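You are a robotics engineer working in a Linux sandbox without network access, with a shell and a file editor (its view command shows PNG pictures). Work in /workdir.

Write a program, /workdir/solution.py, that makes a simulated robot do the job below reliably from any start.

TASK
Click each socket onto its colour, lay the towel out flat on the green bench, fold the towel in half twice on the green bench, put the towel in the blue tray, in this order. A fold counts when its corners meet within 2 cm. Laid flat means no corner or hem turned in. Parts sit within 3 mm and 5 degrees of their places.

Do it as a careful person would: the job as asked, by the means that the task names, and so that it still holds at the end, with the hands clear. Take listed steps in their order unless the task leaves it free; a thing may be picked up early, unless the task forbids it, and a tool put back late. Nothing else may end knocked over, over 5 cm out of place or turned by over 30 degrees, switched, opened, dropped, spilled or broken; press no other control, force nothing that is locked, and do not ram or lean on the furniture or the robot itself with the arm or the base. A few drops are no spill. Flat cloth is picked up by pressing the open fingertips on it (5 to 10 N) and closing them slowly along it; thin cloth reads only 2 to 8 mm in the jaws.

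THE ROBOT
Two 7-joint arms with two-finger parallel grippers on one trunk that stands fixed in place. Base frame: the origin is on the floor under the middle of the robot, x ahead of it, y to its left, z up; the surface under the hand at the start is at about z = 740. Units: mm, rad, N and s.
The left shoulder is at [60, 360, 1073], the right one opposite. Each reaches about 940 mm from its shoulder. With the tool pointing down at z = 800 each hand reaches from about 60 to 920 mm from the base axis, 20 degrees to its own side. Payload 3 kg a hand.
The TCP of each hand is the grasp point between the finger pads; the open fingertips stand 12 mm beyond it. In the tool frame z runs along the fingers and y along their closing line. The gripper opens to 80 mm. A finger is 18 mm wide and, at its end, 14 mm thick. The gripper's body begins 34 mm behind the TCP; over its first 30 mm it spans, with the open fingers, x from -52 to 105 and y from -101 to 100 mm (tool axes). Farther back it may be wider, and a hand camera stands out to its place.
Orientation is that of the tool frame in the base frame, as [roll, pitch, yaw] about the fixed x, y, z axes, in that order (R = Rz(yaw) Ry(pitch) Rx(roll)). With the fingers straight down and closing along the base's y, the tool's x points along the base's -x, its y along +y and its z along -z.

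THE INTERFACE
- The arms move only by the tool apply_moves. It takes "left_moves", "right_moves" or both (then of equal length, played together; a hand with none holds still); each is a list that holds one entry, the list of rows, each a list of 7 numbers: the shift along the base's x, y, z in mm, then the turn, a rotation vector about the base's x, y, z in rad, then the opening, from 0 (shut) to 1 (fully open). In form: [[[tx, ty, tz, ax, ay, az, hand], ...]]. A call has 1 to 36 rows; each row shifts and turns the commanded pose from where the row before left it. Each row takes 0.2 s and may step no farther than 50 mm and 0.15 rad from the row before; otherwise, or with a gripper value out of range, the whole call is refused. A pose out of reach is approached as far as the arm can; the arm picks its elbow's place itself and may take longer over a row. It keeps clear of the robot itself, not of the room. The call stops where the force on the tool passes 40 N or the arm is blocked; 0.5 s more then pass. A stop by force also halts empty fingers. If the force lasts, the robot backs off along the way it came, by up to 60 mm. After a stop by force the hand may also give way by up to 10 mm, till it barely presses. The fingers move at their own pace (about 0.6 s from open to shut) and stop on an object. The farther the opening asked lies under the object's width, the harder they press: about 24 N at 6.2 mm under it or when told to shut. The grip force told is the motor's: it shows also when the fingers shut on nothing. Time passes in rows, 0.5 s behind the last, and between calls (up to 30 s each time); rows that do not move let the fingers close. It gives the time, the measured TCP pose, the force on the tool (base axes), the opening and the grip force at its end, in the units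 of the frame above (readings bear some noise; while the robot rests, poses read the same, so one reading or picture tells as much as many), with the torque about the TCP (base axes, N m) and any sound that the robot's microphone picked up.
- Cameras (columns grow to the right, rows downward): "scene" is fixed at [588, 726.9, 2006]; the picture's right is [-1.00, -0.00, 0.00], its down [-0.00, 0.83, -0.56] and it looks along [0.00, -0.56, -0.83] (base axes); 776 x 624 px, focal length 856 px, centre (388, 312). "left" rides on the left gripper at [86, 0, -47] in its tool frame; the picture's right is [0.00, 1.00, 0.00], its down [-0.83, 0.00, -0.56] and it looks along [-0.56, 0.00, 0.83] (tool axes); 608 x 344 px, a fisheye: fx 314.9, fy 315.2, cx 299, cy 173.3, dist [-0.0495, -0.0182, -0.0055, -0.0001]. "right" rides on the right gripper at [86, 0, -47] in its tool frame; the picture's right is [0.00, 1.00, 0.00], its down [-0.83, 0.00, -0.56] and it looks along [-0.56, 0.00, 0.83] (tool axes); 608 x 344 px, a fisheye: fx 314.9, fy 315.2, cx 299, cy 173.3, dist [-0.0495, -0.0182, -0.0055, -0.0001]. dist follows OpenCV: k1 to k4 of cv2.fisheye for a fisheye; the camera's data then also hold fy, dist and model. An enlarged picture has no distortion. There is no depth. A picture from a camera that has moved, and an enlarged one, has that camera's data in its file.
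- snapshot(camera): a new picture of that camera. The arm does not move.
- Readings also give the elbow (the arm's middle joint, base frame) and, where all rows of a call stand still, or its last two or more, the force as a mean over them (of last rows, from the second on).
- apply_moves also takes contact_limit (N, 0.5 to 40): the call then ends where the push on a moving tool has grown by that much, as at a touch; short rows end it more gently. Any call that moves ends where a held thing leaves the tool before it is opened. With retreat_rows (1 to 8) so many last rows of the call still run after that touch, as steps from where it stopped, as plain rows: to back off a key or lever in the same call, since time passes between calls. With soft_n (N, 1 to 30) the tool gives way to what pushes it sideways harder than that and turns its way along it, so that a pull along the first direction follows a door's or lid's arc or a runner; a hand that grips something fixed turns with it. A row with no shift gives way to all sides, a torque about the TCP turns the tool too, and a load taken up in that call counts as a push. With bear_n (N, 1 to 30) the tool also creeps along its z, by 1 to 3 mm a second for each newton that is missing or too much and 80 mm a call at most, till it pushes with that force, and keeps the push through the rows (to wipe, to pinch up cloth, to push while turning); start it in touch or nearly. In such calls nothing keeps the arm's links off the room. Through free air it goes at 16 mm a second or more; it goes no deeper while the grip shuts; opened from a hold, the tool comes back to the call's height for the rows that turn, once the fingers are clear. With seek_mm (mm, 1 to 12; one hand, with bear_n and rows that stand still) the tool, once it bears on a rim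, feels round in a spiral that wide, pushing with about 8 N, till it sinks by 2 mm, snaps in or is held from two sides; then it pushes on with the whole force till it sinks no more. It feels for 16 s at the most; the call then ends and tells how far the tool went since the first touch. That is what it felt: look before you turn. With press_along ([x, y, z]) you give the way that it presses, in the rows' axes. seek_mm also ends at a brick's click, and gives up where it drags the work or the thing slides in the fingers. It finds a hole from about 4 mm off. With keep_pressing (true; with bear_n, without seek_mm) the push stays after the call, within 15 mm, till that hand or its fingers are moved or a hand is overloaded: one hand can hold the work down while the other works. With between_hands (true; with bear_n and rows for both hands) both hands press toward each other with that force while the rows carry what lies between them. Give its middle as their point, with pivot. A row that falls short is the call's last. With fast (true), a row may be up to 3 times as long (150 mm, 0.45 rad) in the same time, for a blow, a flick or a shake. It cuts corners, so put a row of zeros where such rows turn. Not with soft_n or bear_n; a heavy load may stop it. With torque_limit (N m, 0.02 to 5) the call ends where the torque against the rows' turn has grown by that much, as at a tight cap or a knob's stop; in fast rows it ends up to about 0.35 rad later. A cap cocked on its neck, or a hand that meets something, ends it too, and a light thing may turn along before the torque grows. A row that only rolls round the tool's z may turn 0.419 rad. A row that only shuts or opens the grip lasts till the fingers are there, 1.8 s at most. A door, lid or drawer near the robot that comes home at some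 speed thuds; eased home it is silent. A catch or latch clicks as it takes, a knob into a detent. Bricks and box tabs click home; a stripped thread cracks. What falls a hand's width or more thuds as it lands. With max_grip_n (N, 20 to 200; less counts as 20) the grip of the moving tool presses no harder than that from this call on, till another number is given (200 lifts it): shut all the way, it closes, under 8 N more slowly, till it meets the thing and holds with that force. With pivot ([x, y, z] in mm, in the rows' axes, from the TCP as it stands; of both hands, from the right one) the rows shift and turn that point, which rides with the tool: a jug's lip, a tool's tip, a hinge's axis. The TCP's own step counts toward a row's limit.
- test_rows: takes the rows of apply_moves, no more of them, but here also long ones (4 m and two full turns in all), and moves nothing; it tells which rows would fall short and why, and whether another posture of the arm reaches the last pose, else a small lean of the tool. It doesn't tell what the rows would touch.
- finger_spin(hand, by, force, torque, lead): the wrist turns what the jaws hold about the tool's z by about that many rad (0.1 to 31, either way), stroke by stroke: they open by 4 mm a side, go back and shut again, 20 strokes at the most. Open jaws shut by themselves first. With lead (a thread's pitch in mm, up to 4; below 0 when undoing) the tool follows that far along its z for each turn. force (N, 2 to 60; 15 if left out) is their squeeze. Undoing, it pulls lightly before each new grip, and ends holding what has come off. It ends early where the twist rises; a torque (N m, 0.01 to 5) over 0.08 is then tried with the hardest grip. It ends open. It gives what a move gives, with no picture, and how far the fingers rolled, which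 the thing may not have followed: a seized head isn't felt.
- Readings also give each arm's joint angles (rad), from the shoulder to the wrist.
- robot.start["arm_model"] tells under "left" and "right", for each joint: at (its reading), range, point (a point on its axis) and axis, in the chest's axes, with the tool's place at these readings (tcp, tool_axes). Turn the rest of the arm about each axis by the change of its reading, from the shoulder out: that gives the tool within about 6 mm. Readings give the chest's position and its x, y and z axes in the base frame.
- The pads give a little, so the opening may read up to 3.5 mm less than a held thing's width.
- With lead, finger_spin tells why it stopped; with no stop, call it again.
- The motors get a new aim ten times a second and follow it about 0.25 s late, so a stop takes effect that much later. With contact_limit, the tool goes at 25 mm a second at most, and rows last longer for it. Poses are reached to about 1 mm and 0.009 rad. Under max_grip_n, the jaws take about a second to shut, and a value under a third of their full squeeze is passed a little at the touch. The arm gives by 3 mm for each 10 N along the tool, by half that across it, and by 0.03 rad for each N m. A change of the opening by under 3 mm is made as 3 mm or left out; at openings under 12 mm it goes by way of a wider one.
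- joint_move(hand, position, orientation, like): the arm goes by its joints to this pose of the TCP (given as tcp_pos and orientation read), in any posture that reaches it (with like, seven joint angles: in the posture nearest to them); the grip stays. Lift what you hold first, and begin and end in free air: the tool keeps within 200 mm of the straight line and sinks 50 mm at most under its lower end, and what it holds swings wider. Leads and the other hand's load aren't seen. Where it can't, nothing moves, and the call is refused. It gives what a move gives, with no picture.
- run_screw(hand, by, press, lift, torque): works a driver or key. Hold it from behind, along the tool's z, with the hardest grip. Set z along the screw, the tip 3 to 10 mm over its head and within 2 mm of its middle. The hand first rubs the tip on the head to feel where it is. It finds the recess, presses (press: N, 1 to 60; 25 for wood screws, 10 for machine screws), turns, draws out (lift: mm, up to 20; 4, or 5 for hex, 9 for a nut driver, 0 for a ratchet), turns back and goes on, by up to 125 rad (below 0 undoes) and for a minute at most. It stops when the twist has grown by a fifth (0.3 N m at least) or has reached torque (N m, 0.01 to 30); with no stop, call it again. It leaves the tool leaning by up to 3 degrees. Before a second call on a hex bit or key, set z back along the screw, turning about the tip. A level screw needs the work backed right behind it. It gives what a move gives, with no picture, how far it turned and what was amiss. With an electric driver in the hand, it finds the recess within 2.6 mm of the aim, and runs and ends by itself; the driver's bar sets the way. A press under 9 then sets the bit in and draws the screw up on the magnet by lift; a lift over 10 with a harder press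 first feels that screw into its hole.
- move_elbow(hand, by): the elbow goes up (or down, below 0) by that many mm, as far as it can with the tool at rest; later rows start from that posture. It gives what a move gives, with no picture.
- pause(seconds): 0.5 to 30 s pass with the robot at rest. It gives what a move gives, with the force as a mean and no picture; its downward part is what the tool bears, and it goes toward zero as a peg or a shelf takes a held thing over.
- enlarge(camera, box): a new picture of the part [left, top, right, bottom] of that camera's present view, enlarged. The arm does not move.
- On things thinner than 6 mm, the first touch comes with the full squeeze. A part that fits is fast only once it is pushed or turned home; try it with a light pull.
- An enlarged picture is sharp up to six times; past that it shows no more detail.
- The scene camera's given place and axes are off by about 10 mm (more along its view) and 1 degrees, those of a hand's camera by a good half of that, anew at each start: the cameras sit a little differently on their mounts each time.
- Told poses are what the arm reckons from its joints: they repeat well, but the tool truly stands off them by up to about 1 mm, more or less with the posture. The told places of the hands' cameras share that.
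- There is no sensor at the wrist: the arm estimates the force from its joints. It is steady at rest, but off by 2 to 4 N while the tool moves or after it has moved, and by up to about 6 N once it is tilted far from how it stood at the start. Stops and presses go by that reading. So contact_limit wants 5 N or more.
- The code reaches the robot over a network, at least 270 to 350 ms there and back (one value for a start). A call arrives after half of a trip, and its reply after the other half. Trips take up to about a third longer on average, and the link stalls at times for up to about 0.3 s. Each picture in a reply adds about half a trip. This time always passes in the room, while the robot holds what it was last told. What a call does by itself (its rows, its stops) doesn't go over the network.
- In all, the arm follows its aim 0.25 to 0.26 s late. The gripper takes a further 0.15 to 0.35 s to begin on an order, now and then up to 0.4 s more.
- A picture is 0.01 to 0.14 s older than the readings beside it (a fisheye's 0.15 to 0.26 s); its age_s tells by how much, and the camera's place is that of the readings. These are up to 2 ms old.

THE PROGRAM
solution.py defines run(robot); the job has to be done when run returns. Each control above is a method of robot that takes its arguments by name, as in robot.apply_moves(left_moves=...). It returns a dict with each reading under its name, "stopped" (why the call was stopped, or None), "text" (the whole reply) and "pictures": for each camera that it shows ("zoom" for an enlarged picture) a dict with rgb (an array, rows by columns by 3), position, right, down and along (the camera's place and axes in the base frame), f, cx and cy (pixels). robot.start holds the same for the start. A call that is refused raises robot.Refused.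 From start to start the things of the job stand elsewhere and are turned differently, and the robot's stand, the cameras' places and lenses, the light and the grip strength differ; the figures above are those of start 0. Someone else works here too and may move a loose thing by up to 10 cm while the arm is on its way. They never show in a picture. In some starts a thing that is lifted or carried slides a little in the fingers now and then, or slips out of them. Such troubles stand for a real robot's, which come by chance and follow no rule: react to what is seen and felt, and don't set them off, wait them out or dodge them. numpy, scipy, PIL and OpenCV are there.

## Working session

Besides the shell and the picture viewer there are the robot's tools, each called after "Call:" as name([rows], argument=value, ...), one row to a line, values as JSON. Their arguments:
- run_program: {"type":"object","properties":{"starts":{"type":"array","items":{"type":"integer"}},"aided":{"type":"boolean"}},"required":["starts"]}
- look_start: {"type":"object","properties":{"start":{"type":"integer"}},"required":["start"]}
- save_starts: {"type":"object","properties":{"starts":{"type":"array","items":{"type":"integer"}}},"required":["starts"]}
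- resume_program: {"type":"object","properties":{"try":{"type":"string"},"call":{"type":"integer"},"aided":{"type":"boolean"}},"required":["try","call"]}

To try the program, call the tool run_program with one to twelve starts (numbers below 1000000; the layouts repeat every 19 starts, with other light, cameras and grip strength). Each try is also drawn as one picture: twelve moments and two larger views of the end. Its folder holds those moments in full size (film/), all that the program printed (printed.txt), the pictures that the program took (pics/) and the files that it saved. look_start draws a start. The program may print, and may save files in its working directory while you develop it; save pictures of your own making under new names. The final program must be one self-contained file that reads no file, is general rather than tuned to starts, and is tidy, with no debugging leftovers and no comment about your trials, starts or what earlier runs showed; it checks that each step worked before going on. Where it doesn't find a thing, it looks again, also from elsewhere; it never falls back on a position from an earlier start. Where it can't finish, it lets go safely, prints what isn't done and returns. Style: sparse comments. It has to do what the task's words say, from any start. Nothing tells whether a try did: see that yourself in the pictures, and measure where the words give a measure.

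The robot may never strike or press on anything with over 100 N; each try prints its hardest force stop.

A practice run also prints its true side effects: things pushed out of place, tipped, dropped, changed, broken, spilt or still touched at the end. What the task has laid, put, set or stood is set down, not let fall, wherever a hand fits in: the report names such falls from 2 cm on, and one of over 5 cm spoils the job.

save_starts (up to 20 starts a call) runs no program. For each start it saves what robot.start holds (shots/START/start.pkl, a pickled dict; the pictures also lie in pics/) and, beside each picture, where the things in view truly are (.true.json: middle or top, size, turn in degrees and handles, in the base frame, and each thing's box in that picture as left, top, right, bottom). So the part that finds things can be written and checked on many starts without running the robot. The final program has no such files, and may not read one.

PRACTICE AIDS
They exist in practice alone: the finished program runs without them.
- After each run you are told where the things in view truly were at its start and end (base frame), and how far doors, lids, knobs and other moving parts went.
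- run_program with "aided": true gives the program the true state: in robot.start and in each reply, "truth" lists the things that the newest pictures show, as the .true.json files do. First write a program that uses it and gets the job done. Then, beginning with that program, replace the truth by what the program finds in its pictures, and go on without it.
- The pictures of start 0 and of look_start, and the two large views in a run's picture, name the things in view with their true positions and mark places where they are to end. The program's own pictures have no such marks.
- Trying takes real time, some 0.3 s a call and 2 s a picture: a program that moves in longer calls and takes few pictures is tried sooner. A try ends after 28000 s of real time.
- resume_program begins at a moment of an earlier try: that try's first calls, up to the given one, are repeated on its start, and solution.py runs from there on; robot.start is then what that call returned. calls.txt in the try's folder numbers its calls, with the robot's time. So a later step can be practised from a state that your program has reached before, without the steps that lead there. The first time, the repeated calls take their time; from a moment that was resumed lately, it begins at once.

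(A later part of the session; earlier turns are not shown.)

View /workdir/dev/v.png

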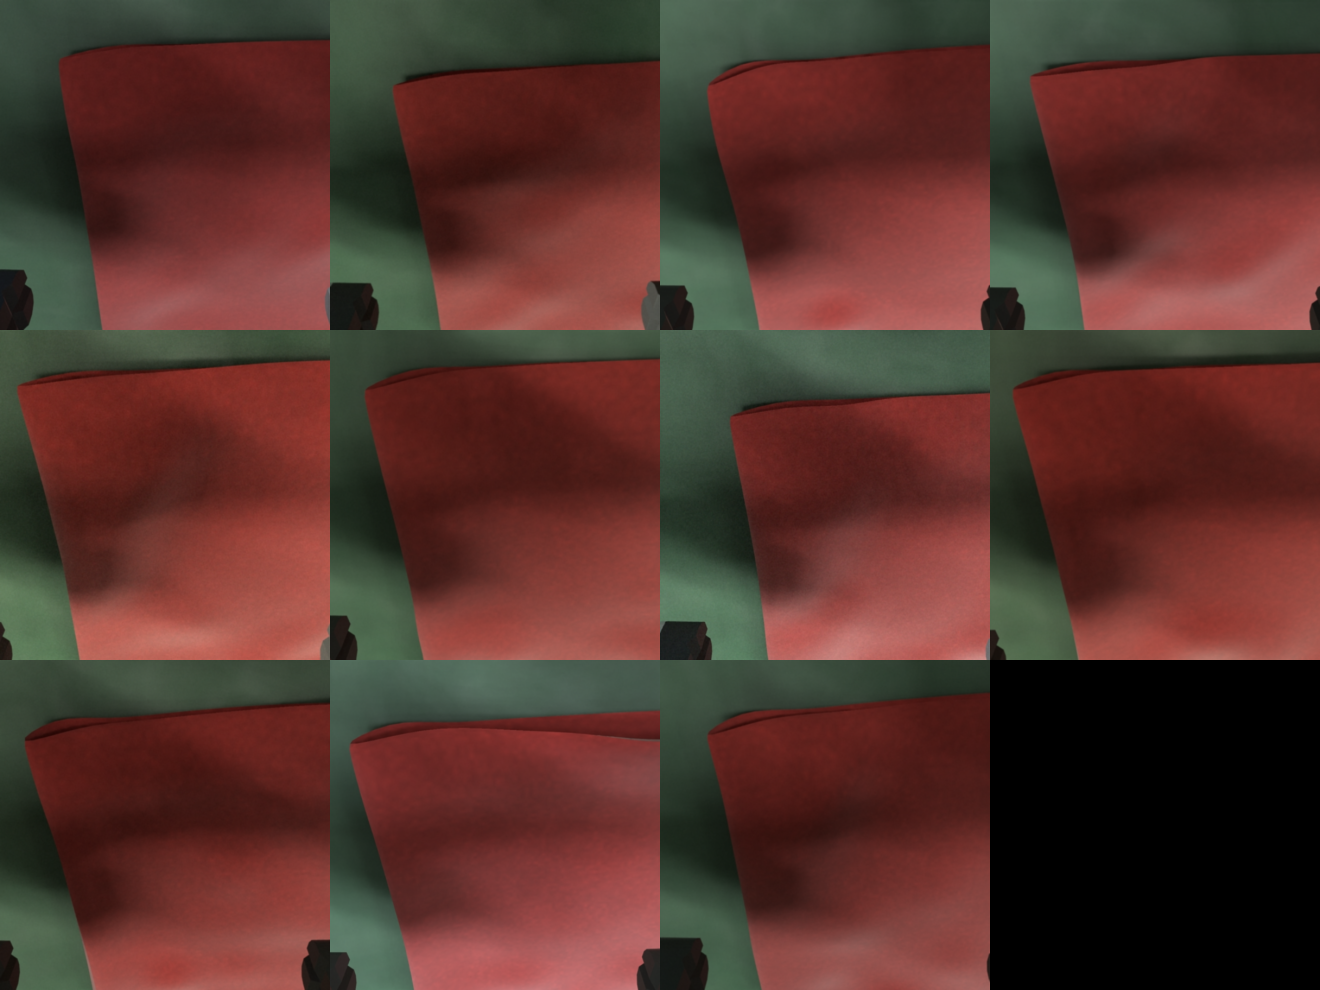

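```bash
cd /workdir; grep -E "^(STATE|##|TROUBLE|bench)" runs/089_start466/log.txt | tail -34 | cut -c1-175; echo; grep -E "^(STATE|##|TROUBLE|bench)" runs/089_start458/log.txt | cut -c1-175 | head -34; grep -B8 -A1 "^TROUBLE a hand did not get through with" runs/089_start458/log.txt | cut -c1-330
```

```text
## red [533.7,335.6,757.0] [-0.59,-0.1,0.0,-1.41] left True
## red [557.0,255.6,774.0] [0.0,-0.0,0.0,-0.29] left True
TROUBLE the socket is not on its stud
bench 254.00 5.52
STATE 0.60 open 0.61 z [1, 1, 1, 53] d [185, 299, 353, 279, 246, 461] [336.4,345.1,324.2,349.2] [2.4,17.6,28.2,164.5] [2.6,10.6,116.7,116.6] [1.9,14.4,81.3,0.0]
## spread -1 (([500.0,-66.5] 0.82 1:3) ([278.0,-290.1] 0.56 2:17))
STATE 1.00 open 0.99 z [1, 24, 1, 1] d [347, 363, 373, 372, 525, 503] [376.1,377.1,367.9,371.5] [5.9,4.8,1.8,19.3] [3.7,1.4,4.0,17.5] [2.0,0.4,1.7,23.4]
## spread -1 (([425.7,-45.2] 1.00 0:3) ([377.6,-411.4] 1.00 3:1))
STATE 0.91 open 0.91 z [12, 1, 1, 16] d [303, 374, 368, 344, 478, 502] [373.7,337.8,365.4,336.8] [5.0,3.3,9.1,2.7] [1.7,1.3,14.7,2.8] [2.2,1.4,4.1,12.4]
## spread -1 (([426.0,-59.7] 1.00 1:4) ([398.2,-426.2] 1.00 2:2))
STATE 1.00 open 0.99 z [1, 32, 1, 1] d [357, 347, 376, 373, 523, 503] [377.5,375.1,368.6,368.6] [4.2,4.4,5.4,20.6] [1.3,1.5,5.5,1.3] [1.7,0.8,2.9,30.2]
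## spread -1 (([427.3,-46.8] 1.00 0:2) ([389.3,-416.0] 1.00 3:1))
STATE 1.00 open 0.99 z [1, 1, 1, 1] d [374, 369, 375, 350, 524, 514] [376.2,372.7,364.8,376.3] [7.1,6.7,9.0,7.1] [2.0,2.8,6.2,2.2] [1.75,0.3,1.38,3.38]
## spread -1 (([420.4,-75.9] 1.00 1:3) ([409.1,-442.1] 1.00 2:1))
STATE 1.00 open 0.99 z [6, 33, 1, 1] d [347, 351, 374, 371, 524, 495] [376.0,374.2,370.9,367.1] [4.5,3.6,2.5,23.2] [0.9,0.9,7.6,1.7] [2.0,1.0,6.3,27.0]
## spread -1 (([419.3,-51.6] 1.00 0:0) ([391.2,-420.2] 1.00 3:2))
STATE 0.96 open 0.95 z [3, 1, 1, 1] d [372, 371, 349, 319, 522, 473] [383.0,360.9,342.3,378.4] [7.2,10.6,19.6,9.7] [2.9,13.1,10.4,2.4] [1.8,0.6,30.1,1.1]
## spread -1 (([417.1,-75.0] 1.00 1:3) ([403.1,-443.8] 1.00 2:1))
STATE 0.98 open 0.98 z [1, 7, 1, 1] d [372, 330, 375, 373, 521, 503] [380.9,376.0,347.0,370.3] [10.8,3.3,6.4,11.0] [0.9,1.4,4.9,6.8] [1.8,0.8,3.6,5.6]
## spread -1 (([402.8,-76.5] 1.00 0:3) ([394.0,-445.8] 1.00 3:1))
STATE 0.96 open 0.95 z [2, 1, 1, 1] d [372, 371, 350, 332, 523, 483] [386.5,351.6,342.3,382.8] [5.3,14.9,3.7,13.1] [1.1,10.4,4.5,2.4] [2.4,2.0,24.7,1.7]
## sweep right [394.9,-447.0] 14.94
STATE 0.96 open 0.95 z [2, 1, 3, 1] d [370, 371, 349, 331, 522, 481] [384.1,350.9,344.7,381.4] [5.1,12.9,5.3,13.1] [1.0,11.2,4.5,2.6] [2.6,1.7,25.7,1.4]
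## spread -1 (([419.6,-66.3] 1.00 1:3) ([400.1,-433.9] 1.00 2:1))
STATE 1.01 open 0.99 z [1, 22, 1, 1] d [366, 363, 373, 371, 521, 521] [375.2,372.0,374.5,371.1] [6.6,2.2,6.4,5.6] [1.27,1.99,1.95,2.13] [1.8,1.1,1.8,24.9]
## spread -1 (([426.7,-51.5] 1.00 0:3) ([387.3,-417.9] 1.00 3:1))
STATE 0.98 open 0.97 z [1, 1, 1, 15] d [370, 371, 347, 353, 518, 501] [377.3,365.8,364.8,368.5] [4.9,6.1,14.7,8.8] [1.4,7.3,7.4,2.5] [1.8,1.3,20.5,5.6]
## spread -1 (([420.2,-67.0] 1.00 1:2) ([401.0,-434.8] 1.00 2:1))
STATE 1.00 open 0.99 z [7, 30, 8, 1] d [358, 358, 373, 369, 519, 512] [374.5,373.4,374.7,368.0] [5.1,3.5,5.5,12.5] [0.8,1.3,8.6,1.9] [2.1,1.7,6.8,34.9]
## spread -1 (([421.1,-52.6] 1.00 0:0) ([387.2,-419.1] 1.00 3:2))
STATE 0.98 open 0.97 z [1, 1, 1, 14] d [376, 370, 336, 361, 526, 493] [379.5,362.3,357.0,378.3] [5.3,9.2,9.8,7.6] [2.2,15.3,3.7,2.0] [2.3,2.1,26.4,1.7]
## spread -1 (([419.9,-67.2] 1.00 1:3) ([390.9,-432.9] 1.00 2:2))
STATE 1.00 open 0.98 z [1, 28, 1, 1] d [363, 355, 374, 374, 524, 512] [377.7,373.5,366.2,369.0] [6.6,4.7,3.3,9.6] [0.9,1.8,6.8,1.4] [1.8,1.1,4.4,32.6]
## spread -1 (([415.3,-65.5] 1.00 0:3) ([403.0,-433.8] 1.00 3:2))

## white [363.1,136.8,774.0] [0.0,-0.0,0.0,-0.29] left True
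## blue [305.9,187.5,774.0] [0.0,-0.0,0.0,-0.29] left True
TROUBLE the socket is not where it was
## green [470.8,162.5,774.0] [0.0,-0.0,0.0,-0.29] left True
## yellow [512.6,225.2,774.0] [0.0,-0.0,0.0,-0.29] left True
TROUBLE a hand did not get through: stopped in row 4 (left hand): the held thing left the tool; the commanded pose is now the measured one
## orange [368.3,243.8,774.0] [0.0,-0.0,0.0,-0.29] left True
## red [551.8,247.3,774.0] [0.0,-0.0,0.0,-0.29] left True
## pink [508.0,157.8,774.0] [0.0,-0.0,0.0,-0.29] left True
## blue [336.3,123.3,774.0] [0.0,-0.0,0.0,-0.29] left True
## yellow [511.0,224.5,774.0] [0.0,-0.0,0.0,-0.29] left True
## purple [423.0,289.5,757.0] [-0.6,0.0,0.0,-1.57] left True
TROUBLE a hand did not get through: stopped in row 13 (left hand): the held thing left the tool; the commanded pose is now the measured one
## purple [420.3,207.0,771.0] [-0.45,-0.4,0.0,-0.85] left True
## purple [566.5,187.3,774.0] [0.0,-0.0,0.0,-0.29] left True
bench 256.00 26.38
STATE 0.42 open 0.43 z [1, 1, 1, 1] d [168, 111, 336, 240, 145, 402] [390.8,182.6,352.4,186.1] [62.9,81.1,37.0,14.8] [24.6,14.4,16.9,7.1] [0.0,0.0,0.0,7.9]
## spread -1 (([378.3,-115.1] 0.28 2:2) ([472.9,-433.6] 0.91 3:1))
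STATE 1.01 open 1.00 z [1, 1, 1, 11] d [374, 379, 360, 373, 526, 525] [376.7,374.6,373.3,369.6] [2.9,3.2,4.6,4.7] [1.02,2.82,1.47,3.73] [1.1,0.5,0.4,10.5]
## fold 1
STATE 0.51 open 0.52 z [1, 1, 3, 13] d [369, 3, 366, 13, 371, 365] [188.8,380.4,187.2,373.5] [3.0,4.6,3.8,3.2] [0.78,0.86,0.7,1.15] [4.6,1.6,0.0,12.2]
## fold 2
TROUBLE a hand did not get through with the towel
STATE 0.39 open 0.39 z [1, 1, 3, 13] d [340, 3, 339, 13, 342, 338] [157.0,365.7,299.1,240.2] [8.6,1.4,131.1,25.2] [23.7,51.1,52.0,8.1] [2.98,0.85,0.0,2.17]
## by one right [385.1,-295.4] 0.90 1:186
STATE 0.28 open 0.31 z [1, 1, 1, 1] d [254, 37, 322, 71, 287, 286] [353.1,104.5,324.2,149.6] [45.6,6.2,26.3,18.6] [7.3,0.1,13.8,5.9] [0.0,25.4,30.1,12.8]
## spread -1 (([579.4,-155.9] 0.36 3:1) ([323.6,-376.9] 0.47 2:37))
STATE 0.82 open 0.81 z [1, 1, 2, 2] d [369, 201, 279, 264, 391, 399] [330.9,373.5,280.8,369.0] [27.4,6.5,6.1,4.1] [1.13,3.52,1.55,3.79] [20.2,1.2,0.4,12.2]
## spread -1 (([431.9,-78.3] 0.89 0:2) ([481.9,-442.0] 0.89 1:0))
STATE 0.91 open 0.89 z [7, 6, 1, 6] d [360, 305, 371, 307, 481, 472] [380.6,331.8,364.8,340.2] [6.0,7.6,3.0,3.1] [4.6,2.9,4.2,1.6] [5.6,0.7,8.3,11.8]
## spread -1 (([426.6,-21.8] 1.00 3:1) ([378.7,-388.9] 1.00 2:1))
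STATE 0.98 open 0.96 z [1, 1, 5, 1] d [372, 371, 295, 366, 526, 464] [388.4,377.7,328.2,376.8] [14.3,3.6,6.1,1.7] [1.1,1.9,1.3,13.5] [0.4,0.0,1.4,20.4]
## spread -1 (([415.4,-19.8] 1.00 0:3) ([377.0,-390.0] 1.00 1:0))
STATE 1.01 open 1.00 z [6, 5, 1, 15] d [361, 371, 368, 371, 524, 516] [378.7,369.3,367.9,377.0] [9.4,6.7,2.9,4.9] [1.79,1.74,2.08,2.17] [15.0,0.2,5.9,3.3]
  #345 v106_genexpr left
  #346 v107_genexpr right
  #347 t=582 2  (r [431.4,-289.1,766.7] (2 -1 0) 51.90 0)  
  #348 t=584 3 {'contact_limit': 9} (r [432.6,-290.3,755.9] (1 -1 -1) 51.90 0)  
  #349 t=586 11 {'bear_n': 7} (r [432.9,-290.8,755.1] (2 0 0) 42.00 0) stopped in row 3 (right hand): the force on the tool passed its limit at 40 N (the readings are from after the stop); the commanded pose is now the me  | stops so far: 1, the hardest at 40 N
  #350 t=589 4 {'max_grip_n': 60} (r [432.7,-290.3,754.8] (1 0 0) 3.70 30)   | stops so far: 1, the hardest at 40 N
pinched (3.70)
  #351 t=590 5  (r [434.6,-286.9,779.1] (1 0 0) 3.70 30) stopped in row 4 (left hand): the arm was blocked (arm near the other arm); the commanded pose is now the measured one  | stops so far: 2, the hardest at 40 N
TROUBLE a hand did not get through with the towel
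  #352 t=593 4  (r [540.4,-286.5,814.5] (0 -2 -1) 3.70 30)   | stops so far: 2, the hardest at 40 N
```

```bash
cd /workdir; grep -n "passed its limit\|was blocked" runs/089_*/log.txt | cut -c1-260; echo; sed -n '/^## fold 2/,+6p' runs/089_start458/log.txt | head -8 | cut -c1-200; echo; grep -B2 "first fold is not" runs/089_start472/log.txt | cut -c1-200; echo; grep -E "^(##|TROUBLE)" runs/089_start469/log.txt | head -32 | cut -c1-150; echo;  grep -E "^(##|TROUBLE)" runs/089_start471/log.txt | head -28 | cut -c1-150
```

```text
runs/089_start457/log.txt:532:  #349 t=618 10 {'bear_n': 7} (l [540.8,-139.9,757.2] (0 2 2) 26.20 0) (r [433.3,-318.0,753.7] (1 0 1) 21.90 1) stopped in row 4 (right hand): the force on the tool passed its limit at 40 N (the readings are from after the stop); 
runs/089_start458/log.txt:519:  #349 t=586 11 {'bear_n': 7} (r [432.9,-290.8,755.1] (2 0 0) 42.00 0) stopped in row 3 (right hand): the force on the tool passed its limit at 40 N (the readings are from after the stop); the commanded pose is now the me  | stops
runs/089_start458/log.txt:522:  #351 t=590 5  (r [434.6,-286.9,779.1] (1 0 0) 3.70 30) stopped in row 4 (left hand): the arm was blocked (arm near the other arm); the commanded pose is now the measured one  | stops so far: 2, the hardest at 40 N
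runs/089_start466/log.txt:445:  #302 t=530 10 {'bear_n': 7} (l [481.2,-106.1,754.0] (0 0 -1) 33.70 0) (r [318.8,-273.5,754.0] (0 0 3) 48.70 0) stopped in row 3 (right hand): the force on the tool passed its limit at 40 N (the readings are from after the stop);
runs/089_start466/log.txt:711:  #520 t=1136 10 {'bear_n': 7} (l [425.7,-124.8,754.2] (0 -1 1) 2.90 17) (r [406.9,-351.1,753.5] (0 1 4) 2.50 14) stopped in row 8 (right hand): the force on the tool passed its limit at 40 N (the readings are from after the stop)
runs/089_start469/log.txt:202:  #141 t=224 8  (l [461.8,260.8,810.2] (-1 -1 0) 4.90 0) stopped in row 2 (left hand): the force on the tool passed its limit at 40 N (the readings are from after the stop); the commanded pose is now the mea  | stops so far: 1, th
runs/089_start469/log.txt:203:TROUBLE a hand did not get through: stopped in row 2 (left hand): the force on the tool passed its limit at 40 N (the readings are from after the stop); the commanded pose is now the measured one
runs/089_start472/log.txt:585:  #422 t=889 10 {'bear_n': 7} (l [475.0,-122.8,759.1] (1 0 3) 33.90 0) (r [374.1,-307.5,752.3] (0 -2 1) 31.90 1) stopped in row 3 (right hand): the force on the tool passed its limit at 40 N (the readings are from after the stop);

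## fold 2
  #344 t=580 16  (l [524.9,-156.5,816.1] (-1 0 1) 51.50 0) (r [431.9,-290.7,814.4] (0 -1 0) 51.90 0)  
  #345 v106_genexpr left
  #346 v107_genexpr right
  #347 t=582 2  (r [431.4,-289.1,766.7] (2 -1 0) 51.90 0)  
  #348 t=584 3 {'contact_limit': 9} (r [432.6,-290.3,755.9] (1 -1 -1) 51.90 0)  
  #349 t=586 11 {'bear_n': 7} (r [432.9,-290.8,755.1] (2 0 0) 42.00 0) stopped in row 3 (right hand): the force on the tool passed its limit at 40 N (the readings are from after the stop); the command
## fold 2

  #333 v099_views_round right
STATE 0.51 open 0.51 z [1, 13, 10, 1] d [14, 366, 10, 372, 373, 365] [187.8,379.0,184.9,375.0] [3.9,16.1,1.2,4.3] [1.63,3.58,0.39,2.59] [3.1,11.8,16.4,6.0]
TROUBLE the first fold is not neat

## purple [673.7,403.2,774.0] [0.0,-0.0,0.0,-0.29] left True
## blue [548.9,406.2,774.0] [0.0,-0.0,0.0,-0.29] left True
## yellow [666.9,349.0,774.0] [0.0,-0.0,0.0,-0.29] left True
## orange [733.4,360.0,774.0] [0.0,-0.0,0.0,-0.29] left True
## red [582.4,314.0,774.0] [0.0,-0.0,0.0,-1.19] left True
TROUBLE a hand did not get through: stopped in row 2 (left hand): the force on the tool passed its limit at 40 N (the readings are from after the stop
## pink [474.7,328.5,774.0] [0.0,-0.0,0.0,-0.29] left True
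TROUBLE the socket is not where it was
## pink [548.3,317.0,774.0] [0.0,-0.0,0.0,-1.04] left True
## white [487.2,457.7,757.0] [-0.59,-0.1,0.0,-1.41] left True
## white [526.5,361.5,774.0] [0.0,-0.0,0.0,-0.29] left True
## green [591.2,445.4,757.0] [-0.57,-0.17,0.0,-1.28] left True
TROUBLE a hand did not get through: stopped in row 25 (left hand): the held thing left the tool; the commanded pose is now the measured one
## green [619.9,406.0,771.0] [0.1,0.59,-0.0,-3.3] left True
TROUBLE a hand did not get through: stopped in row 15 (left hand): the held thing left the tool; the commanded pose is now the measured one
## green [575.6,485.0,762.0] [-0.17,-0.57,0.0,-0.29] left False
## green [548.7,371.3,771.0] [0.75,-0.0,0.0,-1.57] left True
TROUBLE no room to set a socket down
## green [549.4,372.1,771.0] [0.75,-0.0,0.0,-1.57] left True
TROUBLE a hand did not get through: stopped in row 4 (left hand): the held thing left the tool; the commanded pose is now the measured one
## green [548.7,365.2,768.5] [0.0,-0.0,0.0,-1.6] left False
## green [549.7,376.4,769.0] [0.55,0.51,-0.0,-0.83] left True
TROUBLE no room to set a socket down
## green [550.3,376.5,771.0] [0.55,0.51,-0.0,-0.82] left True
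TROUBLE no room to set a socket down
## green [551.2,376.8,771.0] [0.55,0.51,-0.0,-0.82] left True
TROUBLE no room to set a socket down
## green [551.3,377.0,771.0] [0.55,0.51,-0.0,-0.82] left True
## green [562.8,383.7,774.0] [0.0,-0.0,0.0,-0.29] left True
## spread 1 (([679.9,77.8] 0.36 1:50) ([540.1,-131.0] 0.94 3:1))
## spread -1 (([500.5,-60.5] 0.94 2:51) ([737.8,-263.8] 0.89 3:0))
TROUBLE a hand did not get through: out of reach

## white [380.6,282.4,774.0] [0.0,-0.0,0.0,-0.44] left True
## purple [572.4,229.9,774.0] [0.0,-0.0,0.0,-0.89] left True
## blue [384.1,234.6,774.0] [0.0,-0.0,0.0,-0.29] left True
## green [605.4,308.1,774.0] [0.0,-0.0,0.0,-0.29] left True
TROUBLE a hand did not get through: stopped in row 1 (left hand): the held thing left the tool; the commanded pose is now the measured one
## yellow [501.3,229.6,774.0] [0.0,-0.0,0.0,-0.29] left True
## orange [657.6,299.8,774.0] [0.0,-0.0,0.0,-0.14] left True
## red [565.8,308.8,774.0] [0.0,-0.0,0.0,-0.29] left True
## pink [435.8,251.1,774.0] [0.0,-0.0,0.0,-0.29] left True
## green [621.6,284.6,768.5] [0.0,-0.0,0.0,-0.86] left False
## green [495.5,280.7,771.0] [0.55,0.51,-0.0,-0.82] left True
TROUBLE no room to set a socket down
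## green [495.1,281.1,771.0] [0.55,0.51,-0.0,-0.82] left True
TROUBLE no room to set a socket down
## green [495.6,281.5,771.0] [0.53,0.53,-0.0,-0.79] left True
TROUBLE no room to set a socket down
## green [488.7,288.7,768.5] [0.0,-0.0,0.0,-0.76] left False
## green [496.9,281.2,771.0] [0.53,0.53,-0.0,-0.79] left True
TROUBLE no room to set a socket down
## green [497.2,281.7,771.0] [0.55,0.51,-0.0,-0.82] left True
## green [509.2,288.8,774.0] [0.0,-0.0,0.0,-0.29] left True
TROUBLE a hand did not get through: stopped in row 4 (left hand): the held thing left the tool; the commanded pose is now the measured one
## green [509.7,287.8,774.0] [0.0,-0.0,0.0,-0.29] left True
TROUBLE a hand did not get through: stopped in row 4 (left hand): the held thing left the tool; the commanded pose is now the measured one
## green [508.4,293.9,774.0] [0.0,-0.0,0.0,-0.29] left True
## spread 1 (([512.4,9.3] 0.20 1:49) ([521.8,-249.2] 0.87 3:0))
## spread -1 (([716.9,89.9] 0.28 1:25) ([472.1,-117.6] 0.93 2:2))
## stretch 2 70 358.41
```

```bash
cd /workdir; cat src/60_socket_job.py
```

```text
# ---------------------------------------------------------------- clicking the sockets on

GRIP_HEIGHT = 22.0
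CARRY = PAD_LEVEL + LENGTH + 40
PRESS = 27.0
FEW_STANCES = ((0, 0.1, 330), (0, 0, 160), (-0.9, -0.2, 240), (-1.7, 0.3, 180), (-1.4, 0.1, 350))
MANY_STANCES = ((0, 0, 360), (0.7, 0.5, 260), (0.8, 0, 135), (0, 0, 135), (-0.8, 0, 135), (-1.6, 0, 135),
                (-2.3, 0, 135), (-1.57, 0.55, 260), (-1.2, 0, 360))


class SocketJob:
    def __init__(self, arms):
        self.arms = arms
        self.hand = self.main_hand = self.rail = self.board = None
        self.loose, self.seated, self.perched = {}, set(), set()
        self.mistaken = []

    def run(self):
        self.calibrate()
        tries = np.zeros(8)
        for _ in range(20):
            if self.arms.clock > GIVE_UP / 2:
                break
            try:
                self.survey()
                if len(self.seated) == 8:
                    return
                for colour in sorted(self.perched):
                    self.press_home(colour)
                while self.loose:
                    colour = min(self.loose, key=lambda c: (tries[c] + 2 * (not self.loose[c].stands), -self.rail.seat(c)[0]))
                    tries[colour] += 1
                    if tries[colour] > 14:
                        raise Trouble("a socket will not go on")
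                    self.handle(self.loose[colour])
            except Trouble as trouble:
                note("TROUBLE", trouble)
                self.let_go()
        self.survey()
        if len(self.seated) < 8:
            raise Trouble("sockets not clicked on: " + ", ".join(COLOURS[c] for c in range(8) if c not in self.seated))

    # -- looking

    def find_rail(self):
        arms = self.arms
        for ahead, aside in ((0, 0), (220, 0), (100, 200), (100, -150)):
            arms.move({h: [(at(arms.tcp(h), max(arms.tcp(h)[2], BENCH + 150)),),
                           (at((430 + ahead, (280 + aside) * SIDE[h]), BENCH + 360), tool(0, 0.35), 80)] for h in HANDS})
            views = [arms.look(h, at(arms.tcp(h) + [90, 0, 0], BENCH), 300) for h in HANDS]
            self.rail, pads = spot_rail(views, Grid([200, -750], [1100, 750], 3.0), np.radians(np.arange(0, 360, 2.0)))
            note("spotted", self.rail.p, pads)
            if pads > 3.8:
                self.hand = self.main_hand = self.main_hand or ("left" if self.rail.p[1] > -100 else "right")
                self.find_board(views)
                return
        raise Trouble("the socket rail was not found")

    def find_board(self, views):
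        grid = Grid(self.rail.p - 420, self.rail.p + 420, 3.0)
        evidence = seen = 0
        for view in views:
            rgb, free = view.flatten(grid, BOARD)
            hue, sat, val = hue_sat_val(rgb)
            wood = ramp(np.abs(hue - 38), 16, 10) * ramp(sat, 0.28, 0.36)
            evidence += (np.maximum(ramp(sat, 0.24, 0.17), wood) * ramp(val, 0.2, 0.3) - bench_likeness(rgb)) * free
            seen += free
        evidence = evidence / np.maximum(seen, 1) * ~grid.paint(self.rail.outline(3))
        self.board, score = grid.find_rectangle(evidence, np.array([170.0, 90.0]), np.radians(np.arange(-45, 46, 1.5)))
        note("board", self.board.middle, self.board.angle * 57.3, score)

    def views_of(self, hand, point, stances, breadth=0.6, offsets=((0, 0, 0),)):
        """Pictures of a place from several (yaw, pitch, distance) stances."""
        views = []
        for yaw, pitch, distance in stances:
            p, axes = self.arms.viewpoint(hand, point, yaw * SIDE[hand], pitch, distance)
            here = self.arms.tcp(hand)
            self.arms.move({hand: [(at(here, max(here[2], CARRY)),), (at(p, max(p[2], CARRY)), axes), (p,)]})
            views += [self.arms.look(hand, point + offset, breadth * distance) for offset in offsets]
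        return views

    def calibrate(self):
        """Works out how the hand cameras truly sit, from pictures of the rail; it has to lie still meanwhile."""
        arms = self.arms
        for _ in range(3):
            arms.mounts.update({hand: np.zeros(6) for hand in HANDS})
            self.find_rail()
            views = []
            for hand in sorted(HANDS, key=lambda h: h == self.hand):
                arms.park(other_hand(hand))
                views += self.views_of(hand, self.rail.p, MANY_STANCES if hand == self.hand else FEW_STANCES)
            self.rail, agree = fit_rail(views, self.rail, [30, 30, 10, 0.3, 0.3, 0.3], (4, 4, 2, 1, 1), arms.mounts)
            if self.rail.up[2] > 0.9997 and abs(self.rail.p[2] - PAD_LEVEL) < 5:
                self.rail.p[2] = PAD_LEVEL
                self.rail, agree = fit_rail(views, self.rail, [30, 30, 0.02, 0.3, 0.3, 0.3], (2, 1, 1), arms.mounts)
            worst = min(rail_match([view], [self.rail])[0] for view in views)
            note("rail", self.rail.p, self.rail.up * 57.3, agree, *[arms.mounts[h] * [1, 1, 1, 57, 57, 57] for h in HANDS], worst)
            if agree > 1500 and worst > 0.35:
                return
        if agree < 1000:
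            raise Trouble("the cameras could not be checked against the rail")

    def on_stud(self, colour, height=0.0):
        return Socket(colour, self.rail.seat(colour) + height * self.rail.up, self.rail.up)

    def track_rail(self, views, afresh=False, held=None):
        """Fits the rail to pictures, leaving out what the sockets hide; tells whether it is plainly there.

        Afresh, it may lie anywhere near and at another tilt; otherwise it has only slid a little.
        """
        rail = self.rail
        if afresh:
            grid = Grid(rail.p - 320, rail.p + 320, 2.0)
            seen, _ = spot_rail(views, grid, heading(rail.axes[:, 0]) + np.radians(np.arange(-60, 61)))
            rails = [rail, match_rail(views, rail, 6, False), match_rail(views, seen, 15, True)]
            rail = rails[(rail_match(views, rails) + [0.06, 0.04, 0]).argmax()]
        saved = [view.free.copy() for view in views]
        for view in views:
            for socket in [Socket(c, rail.seat(c), rail.up) for c in self.seated | self.perched] + ([held] if held else []):
                view.hide(socket.hull(1.5))
        if afresh:
            rail, agree = fit_rail(views, rail, [9, 9, 3, 0.2, 0.2, 0.1], (3, 3, 2, 1))
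            if rail.up[2] > 0.9997 and abs(rail.p[2] - PAD_LEVEL) < 3:
                level = Rail(at(rail.p, PAD_LEVEL), rot([0, 0, heading(rail.axes[:, 0])]))
                rail, agree = fit_rail(views, level, [9, 9, 0.02, 1e-4, 1e-4, 0.1], (2, 1))
        else:
            rail, agree = fit_rail(views, match_rail(views, rail, 8, False), [5, 5, 0.02, 1e-4, 1e-4, 0.01], (3, 1.5, 1))
        match = rail_match(views, [rail])[0]
        for view, free in zip(views, saved):
            view.free = free
        note("track", rail.p - self.rail.p, rail.up * 57.3, agree, match)
        if agree > 14 * len(views) and match > 0.55:
            self.rail = rail
            return True
        return False

    def survey(self):
        """Finds the rail, the board and every socket afresh."""
        self.use(self.main_hand)
        for turn in (0, 0.3, -0.3):
            middle = at((2 * self.board.middle + self.rail.p[:2]) / 3 + [0, 30 * SIDE[self.hand]], BOARD)
            stances = [(yaw + turn, 0.05, 350) for yaw in (0, -0.8, -1.57)]
            views = self.views_of(self.hand, middle, stances, 0.47, ((-105, 0, 0), (105, 0, 0)))
            if self.track_rail(views, afresh=True):
                break
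            self.find_rail()
            self.arms.park(other_hand(self.hand))
        else:
            raise Trouble("the socket rail was lost")
        self.arms.straighten(self.hand)
        self.find_board(views)
        self.loose, self.seated, self.perched = {}, set(), set()
        for colour in range(8):
            self.judge(views, colour)
        self.find_loose(views, Grid(middle - 330, middle + 330, 1.5))
        for offset in ((0, 250), (250, 100), (0, -300), (250, -200), (250, 350), (-150, 0)):
            if self.missing():
                centre = middle + [offset[0], offset[1] * SIDE[self.hand], 0]
                views = self.views_of(self.hand, centre, ((0, 0, 350), (-0.9, 0, 350)), 0.47, ((-105, 0, 0), (105, 0, 0)))
                self.find_loose(views, Grid(centre - 280, centre + 280, 1.5))
        if self.missing():
            views = self.views_of(self.hand, self.rail.p, stances, 0.3, ((-85, 0, 0), (85, 0, 0)))
            self.hide_fitted(views)
            for colour in self.missing():
                self.pick_likeliest(views, colour, self.rail.place([[x, 0, 0] for x in (STUDS[colour], *range(-150, 151, 30))]), True)

    def missing(self):
        return sorted(set(range(8)) - self.seated - self.perched - set(self.loose))

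    def judge(self, views, colour):
        """Notes whether a socket is clicked on its stud, only perched on it, or not there."""
        middles = np.array([self.on_stud(colour, h).middle for h in np.arange(-4, 13, 0.5)])
        socket = best_socket(views, colour, middles, self.rail.up[None], 0.5)
        height = (socket.foot - self.rail.seat(colour)) @ self.rail.up
        note("judge", COLOURS[colour], height, socket.score)
        self.seated.discard(colour)
        self.perched.discard(colour)
        if socket.score > LIKELY:
            (self.seated if height < 2.2 else self.perched).add(colour)

    def hide_fitted(self, views):
        for view in views:
            for colour in self.seated | self.perched:
                view.hide(self.on_stud(colour).hull(1))
            view.fields.clear()

    def find_loose(self, views, grid):
        for view in views:
            view.hide(self.rail.hull())
        self.hide_fitted(views)
        for colour in self.missing():
            allowed = ~grid.paint(self.rail.outline(3))
            for socket in self.loose.values():
                allowed &= np.linalg.norm(grid.xy - socket.middle[:2], axis=2) > 20
            peaks = [grid.peaks(hint * allowed, 7, 25) for hint in socket_hints(views, grid, colour)]
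            self.pick_likeliest(views, colour, [xy for rank in zip_longest(*peaks) for xy in rank if xy is not None])

    def pick_likeliest(self, views, colour, spots, on_rail=False):
        """Notes the best match round these spots; places that have proved wrong count for less."""
        best = Socket(colour, np.zeros(3), UP)
        for rank, xy in enumerate(spots):
            if best.score < (CERTAIN if rank < 4 or on_rail else LIKELY + 0.1):
                socket = socket_near(views, colour, xy, [xy[2]] if on_rail else self.grounds(xy), on_rail)
                doubts = sum(s.colour == colour and norm(s.middle - socket.middle) < 25 for s in self.mistaken)
                socket.score -= 0.08 * (not socket.stands) + 0.1 * min(doubts, 2)
                best = max(best, socket, key=lambda s: s.score)
        note("found", COLOURS[colour], best.foot, best.axis, best.score, on_rail)
        if best.score > LIKELY:
            self.loose[colour] = best

    def grounds(self, xy):
        outside = self.board.outside(xy)
        return [BOARD] * int(outside < 20) + [BENCH] * int(outside > -20)

    # -- planning

    def obstacles(self, without):
        board = Grid(self.board.middle - 200, self.board.middle + 200, 5.0).points(BOARD).reshape(-1, 3)
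        rail = self.rail.place([[x, y, 0 if y else STUD_HEIGHT] for x in np.linspace(-1, 1, 67) * RAIL[0]
                                for y in (-RAIL[1], -12, 0, 12, RAIL[1])])
        sockets = [s for s in self.loose.values() if s.colour != without] + [self.on_stud(c) for c in self.seated | self.perched]
        rims = [np.linspace(s.hull()[::2], s.hull()[1::2], 5).reshape(-1, 3) for s in sockets]
        return np.concatenate([board[self.board.outside(board) < 0] - 2.5 * UP, rail] + rims)

    def grasps(self, hand, socket, others, to_stand):
        """Poses in which to take a socket, the most direct first: so as to stand it up, or else to lay it elsewhere."""
        options = []
        if abs(socket.axis[2]) > 0.7:
            if socket.stands != to_stand:
                return []
            pitches = (0, 0.3, -0.3, 0.55, -0.55) if socket.stands else (-0.6,)
            for yaw, pitch, higher in product(np.arange(-np.pi, np.pi, 0.15), pitches, (0, 4)):
                cost = 0.6 * abs(wrap(yaw + 0.3 * SIDE[hand])) + 0.3 * higher + 8 * abs(pitch) + 2 * (pitch != 0)
                options.append((cost, socket.middle + (GRIP_HEIGHT - LENGTH / 2 + higher) * UP, tool(yaw, pitch)))
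        else:
            slanted = ((-0.6, 20, np.pi), (0.87, 27, 0), (-0.45, 22, np.pi), (0.75, 27, 0))
            steep = product((0, 0.3, -0.3), (16, 8, 24), (0, np.pi))
            for (pitch, along, turn), higher in product(slanted if to_stand else steep, (0, 2)):
                p = socket.foot + along * socket.axis + (max((17.0 if pitch else 14.5) - socket.radius, 0) + higher) * UP
                options.append((len(options) * (1 if to_stand else 0.2), p, tool(heading(socket.axis) + turn, pitch)))
            by_ends = [] if to_stand else product((0, 0.3, -0.3), (0, 4, -4), (np.pi / 2, -np.pi / 2))
            for pitch, aside, turn in by_ends:
                p = socket.middle + at(aside * across(socket.axis), max((17.0 if pitch else 14.5) - socket.radius, 0))
                options.append((len(options) * 0.2 + 5, p, tool(heading(socket.axis) + turn, pitch)))
        rated = []
        for cost, p, axes in options:
            room = clearance(p, axes, socket.span(axes[:, 1]) + 10, others[np.linalg.norm(others - p, axis=1) < 150])
            if room > 0 and wrist_angle(hand, p, lean_and_yaw(hand, p, axes)[3])[1] < 2.95:
                rated.append((cost + 2 * max(5 - room, 0), p, axes))
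        return [option[1:] for option in sorted(rated, key=lambda option: option[0])]

    def use(self, hand):
        if hand != self.hand:
            self.arms.park(self.hand)
            self.hand = hand

    def choose_grasp(self, socket):
        """The best grasp in reach; the other hand steps in where the main one has none."""
        others = self.obstacles(socket.colour)
        for to_stand, hand in product((True, False), (self.main_hand, other_hand(self.main_hand))):
            tested = []
            for p, axes in self.grasps(hand, socket, others, to_stand):
                if (len(tested) < 30 and all(norm(rotvec(axes @ other.T)) > 0.1 + 0.15 * socket.stands for other in tested)
                        and in_reach(hand, p, axes, -35)):
                    tested.append(axes)
                    self.use(hand)
                    if self.arms.reaches(hand, *self.approach(p, axes), (p,), (p - at(12 * way(bearing(hand, p)), 0),)):
                        return p, axes, to_stand
        raise Trouble(f"no way to take the {COLOURS[socket.colour]} socket")

    def approach(self, p, axes, opening=None):
        hover = p - 45 * axes[:, 2]
        high = max(hover[2], CARRY + 10)
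        here = self.arms.tcp(self.hand)
        return (at(here, max(here[2], high)),), (at(hover, high), axes, opening), (hover,)

    # -- handling

    def handle(self, socket):
        p, axes, to_stand = self.choose_grasp(socket)
        arms, hand = self.arms, self.hand
        note("##", COLOURS[socket.colour], p, lean_and_yaw(hand, p, axes), hand, to_stand)
        span = socket.span(axes[:, 1])
        opening = span + 10
        arms.go(hand, *self.approach(p, axes, opening + 20))
        view = arms.look(hand, socket.middle, 45)
        seen = refine_socket([view], socket, 5)
        note("close", seen.middle - socket.middle, seen.axis, seen.score)
        if seen.score < LIKELY:
            self.mistaken.append(socket)
            raise Trouble("the socket is not where it was")
        axes = rot(turn_between(socket.axis, seen.axis)) @ axes
        p = p + seen.middle - socket.middle
        arms.go(hand, (p - 28 * axes[:, 2], axes, opening + 4), step=20)
        if arms.move({hand: [(p - 20 * axes[:, 2], None, opening), (p,)]}, step=5, contact_limit=9):
            raise Trouble("the fingers met something")
        arms.grip([hand], [0] * 3)
        if abs(arms.width(hand) - span + 0.5) > 3:
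            raise Trouble("the socket is not in the fingers")
        del self.loose[socket.colour]
        p, axes = arms.pose(hand)
        axis = unit(seen.axis @ axes * ([0, 1, 0] if span == LENGTH else [1, 0, 1]))
        held = Socket(socket.colour, (seen.middle - p) @ axes * [1, 0, 1] - LENGTH / 2 * axis, axis)
        arms.go(hand, (p + 12 * UP,), (at(p, CARRY + 10),), step=30)
        if held.axis[2] < -0.97 and hand == self.main_hand:
            self.click_on(held)
        else:
            self.set_down(held, to_stand)

    def in_hand(self, held):
        """Looks how the held socket (given in the tool's frame) now sits in the fingers."""
        p, axes = self.arms.pose(self.hand)
        view = self.arms.look(self.hand, p + axes @ held.middle, 32)
        fits = []
        for turning in (range(1), range(-4, 5)):
            best = Socket(held.colour, p + axes @ held.foot, axes @ held.axis)
            for slide, turn, sharpness in ((1.5, 0.1, 0.7), (0.5, 0.035, 0.3)):
                steps = np.array([best.axis * along + np.cross(best.axis, axes[:, 1]) * aside
                                  for along in range(-6, 7) for aside in (-1, 0, 1)]) * slide
                turns = np.array([rot(axes[:, 1] * k * turn) @ best.axis for k in turning])
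                best = best_socket([view], held.colour, best.middle + steps, turns, sharpness)
            fits.append(best)
        # A turn between the pads hardly shows from the camera, so it has to fit far better.
        best = fits[int(fits[1].score > 1.8 * fits[0].score)]
        seen = Socket(held.colour, (best.foot - p) @ axes, best.axis @ axes, best.score)
        note("in hand", held.foot, seen.foot, seen.axis, seen.score)
        shifted = norm(seen.foot - held.foot) > 2.5 or norm(seen.axis - held.axis) > 0.09
        return seen if shifted and seen.score > LIKELY else held

    def pose_for(self, held, foot, axis, yaw):
        """The tool pose that puts the held socket's foot at a place, with its axis along the given one."""
        axes = rot(turn_between(UP, axis)) @ tool(yaw) @ rot(turn_between(held.axis, -UP))
        return foot - axes @ held.foot, axes

    def click_on(self, held):
        arms, hand, colour = self.arms, self.hand, held.colour

        def above(height):
            return self.pose_for(held, self.on_stud(colour, height).foot, self.rail.up, self.rail_yaw())

        def offset():
            return (arms.tcp(hand) - above(0)[0]) @ self.rail.axes

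        def find_stud():
            p, axes = arms.pose(hand)
            view = arms.look(hand, self.rail.seat(colour) - 15 * at(way(self.rail_yaw()), 0), 75)
            return self.track_rail([view], held=Socket(colour, p + axes @ held.foot, axes @ held.axis))

        for attempt in range(5):
            if norm(offset()[:2]) > 10:
                arms.go(hand, (at(above(50)[0], max(above(50)[0][2], CARRY + 10)), above(0)[1]), above(26))
            else:
                arms.go(hand, above(32), above(26), step=15)
            held = self.in_hand(held)
            if held.axis[2] > -0.96 or held.foot[2] < 16:
                break
            if not find_stud():
                self.refind_rail()
                continue
            for height in (6, 4.5, 3, 2):
                arms.move({hand: above(STUD_HEIGHT + height)}, step=10)
                if norm(offset()[:2]) < 0.45:
                    break
            arms.move({hand: above(-1)}, step=2, contact_limit=7)
            snapped = self.snapped()
            note("touch at", offset())
            for seek in ({}, {"seek_mm": 4.0}, {})[attempt > 0:]:
                if not snapped:
                    arms.grip([hand], [0] * (2 if seek else 4), bear_n=PRESS if seek or offset()[2] < 8.7 else 14,
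                              press_along=[float(x) for x in -self.rail.up], **seek)
                    snapped = self.snapped()
                    note("pressed to", offset(), seek, snapped)
            if offset()[2] < -2:
                arms.move({hand: (arms.tcp(hand) - offset()[2] * self.rail.up,)}, step=3)
            if not snapped:
                find_stud()
                held = self.in_hand(held)
                note("pressed at", offset())
            if snapped or norm(offset()[:2]) < 2.5 and offset()[2] < 6.5 and arms.pose(hand)[1] @ held.axis @ self.rail.up > 0.985:
                self.release(held, arms.tcp(hand) + 45 * self.rail.up)
                self.check_seat(colour)
                if colour in self.perched:
                    self.press_home(colour)
                if colour not in self.seated:
                    raise Trouble("the socket is not on its stud")
                return
            if attempt and offset()[2] > 10.5:
                break
        arms.rise(hand, CARRY + 10)
        self.set_down(held, True)

    def rail_yaw(self):
        return wrap(2 * heading(self.rail.axes[:, 0])) / 2

    def snapped(self):
        return any(sound in str(self.arms.now.get("heard")) for sound in ("snap", "click"))

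    def refind_rail(self):
        views = self.views_of(self.hand, self.rail.p, ((-1.57, 0.2, 340), (-0.7, 0, 340), (0, 0, 340)), 0.7)
        if self.track_rail(views, afresh=True):
            self.find_board(views)

    def release(self, held, clear):
        opening = held.span() + 12
        self.arms.grip([self.hand], [opening])
        self.arms.move({self.hand: (clear, None, opening)}, step=15)

    def check_seat(self, colour):
        self.arms.grip([self.hand], [60])
        view = self.arms.look(self.hand, self.on_stud(colour).middle, 70)
        self.seated.add(colour)
        self.track_rail([view])
        self.judge([view], colour)

    def press_home(self, colour):
        """Pushes a perched socket down with the shut fingertips."""
        arms, hand, up = self.arms, self.hand, self.rail.up
        axes = rot(turn_between(UP, up)) @ tool(self.rail_yaw())
        top = self.rail.seat(colour) + (LENGTH + 12.5) * up
        arms.go(hand, *self.approach(top + 15 * up, axes, 4), (top + 15 * up,))
        arms.move({hand: (top - 2 * up,)}, step=2, contact_limit=6)
        arms.grip([hand], [4] * 8, bear_n=30)
        arms.go(hand, (top + 12 * up,), (top + 25 * up,), step=4)
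        self.check_seat(colour)

    def free_places(self, held, to_stand):
        """Where and how turned the held socket can be set down with room to take it again, the handiest first."""
        others = self.obstacles(held.colour)
        tall = others[others[:, 2] > BOARD]
        main, side = self.main_hand, SIDE[self.main_hand]
        best = self.rail.p[:2] + [0, 110 * side]
        spots = Grid(self.board.middle - 200, self.board.middle + 200, 20.0).xy.reshape(-1, 2)
        spots = spots[(self.board.outside(spots) < -28) & (np.linalg.norm(spots - [60, 360 * side], axis=1) > 340)]
        room = np.array([np.linalg.norm(tall[:, :2] - xy, axis=1).min() for xy in spots])
        spots = spots[np.argsort(np.linalg.norm(spots - best, axis=1) + 10 * np.maximum(55 - room, 0))]

        def suits(place, yaw):
            return (np.linalg.norm(tall - place.middle, axis=1).min() > held.radius + 16
                    and clearance(*self.pose_for(held, place.foot, place.axis, yaw), held.span() + 14, tall) > 6
                    and (to_stand or any(in_reach(main, *pose, 20) for pose in self.grasps(main, place, others, True)[:2])))

        yaws = [-0.8, -1.57, 0, -2.3, 0.8, 1.57, -3.1] if held.axis[0] < 0 else [0, -1.57, 1.57, -0.8, 0.8, -2.3, -3.1]
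        for yaw in np.array(yaws) * SIDE[self.hand]:
            axis = UP if to_stand else unit(at(tool(yaw) @ held.axis, 0))
            places = (Socket(held.colour, at(xy, BOARD + (LENGTH / 2 if to_stand else held.radius)) - LENGTH / 2 * axis, axis)
                      for xy in spots)
            yield from ((place, yaw) for place in islice((place for place in places if suits(place, yaw)), 0, 12, 4))

    def set_down(self, held, to_stand):
        arms, hand = self.arms, self.hand
        for place, yaw in self.free_places(held, to_stand):
            p, axes = self.pose_for(held, place.foot, place.axis, yaw)
            if arms.reaches(hand, (at(p, CARRY + 25), axes), (p,), (p - 45 * axes[:, 2],)):
                break
        else:
            raise Trouble("no room to set a socket down")
        arms.go(hand, (at(arms.tcp(hand), CARRY + 25),), (at(p, CARRY + 25), axes))
        arms.go(hand, (p + 25 * UP, axes), (p + 12 * UP,), step=20)
        arms.move({hand: (p - 14 * UP,)}, step=2, contact_limit=5)
        note("set down", arms.tcp(hand) - p)
        self.release(held, arms.tcp(hand) - 40 * axes[:, 2] + 10 * UP)
        arms.grip([hand], [80])
        self.use(self.main_hand)
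        views = self.views_of(self.hand, place.middle, ((0, 0, 210), (-1.2, 0, 210)), 0.3)
        socket = socket_near(views, held.colour, place.middle, [BOARD])
        note("stands", socket.foot, socket.axis, socket.score)
        if socket.score < LIKELY:
            raise Trouble("the socket did not stay where it was set")
        self.loose[held.colour] = socket

    def let_go(self):
        """Gets the hand empty and clear after a mishap."""
        arms, hand = self.arms, self.hand
        p, axes = arms.pose(hand)
        if arms.opening[hand] < 1 and arms.width(hand) > 8:
            arms.move({hand: (at(p, max(p[2] - 20, BENCH + 60)),)}, step=10, contact_limit=6)
            arms.move({hand: (at(p, BENCH + 12),)}, step=3, contact_limit=6)
        arms.grip([hand], [min(max(arms.opening[hand], arms.width(hand) + 10), 80)])
        arms.move({hand: (arms.tcp(hand) - 35 * axes[:, 2],)}, step=15)
        arms.rise(hand, CARRY + 30)
        arms.grip([hand], [80])
```

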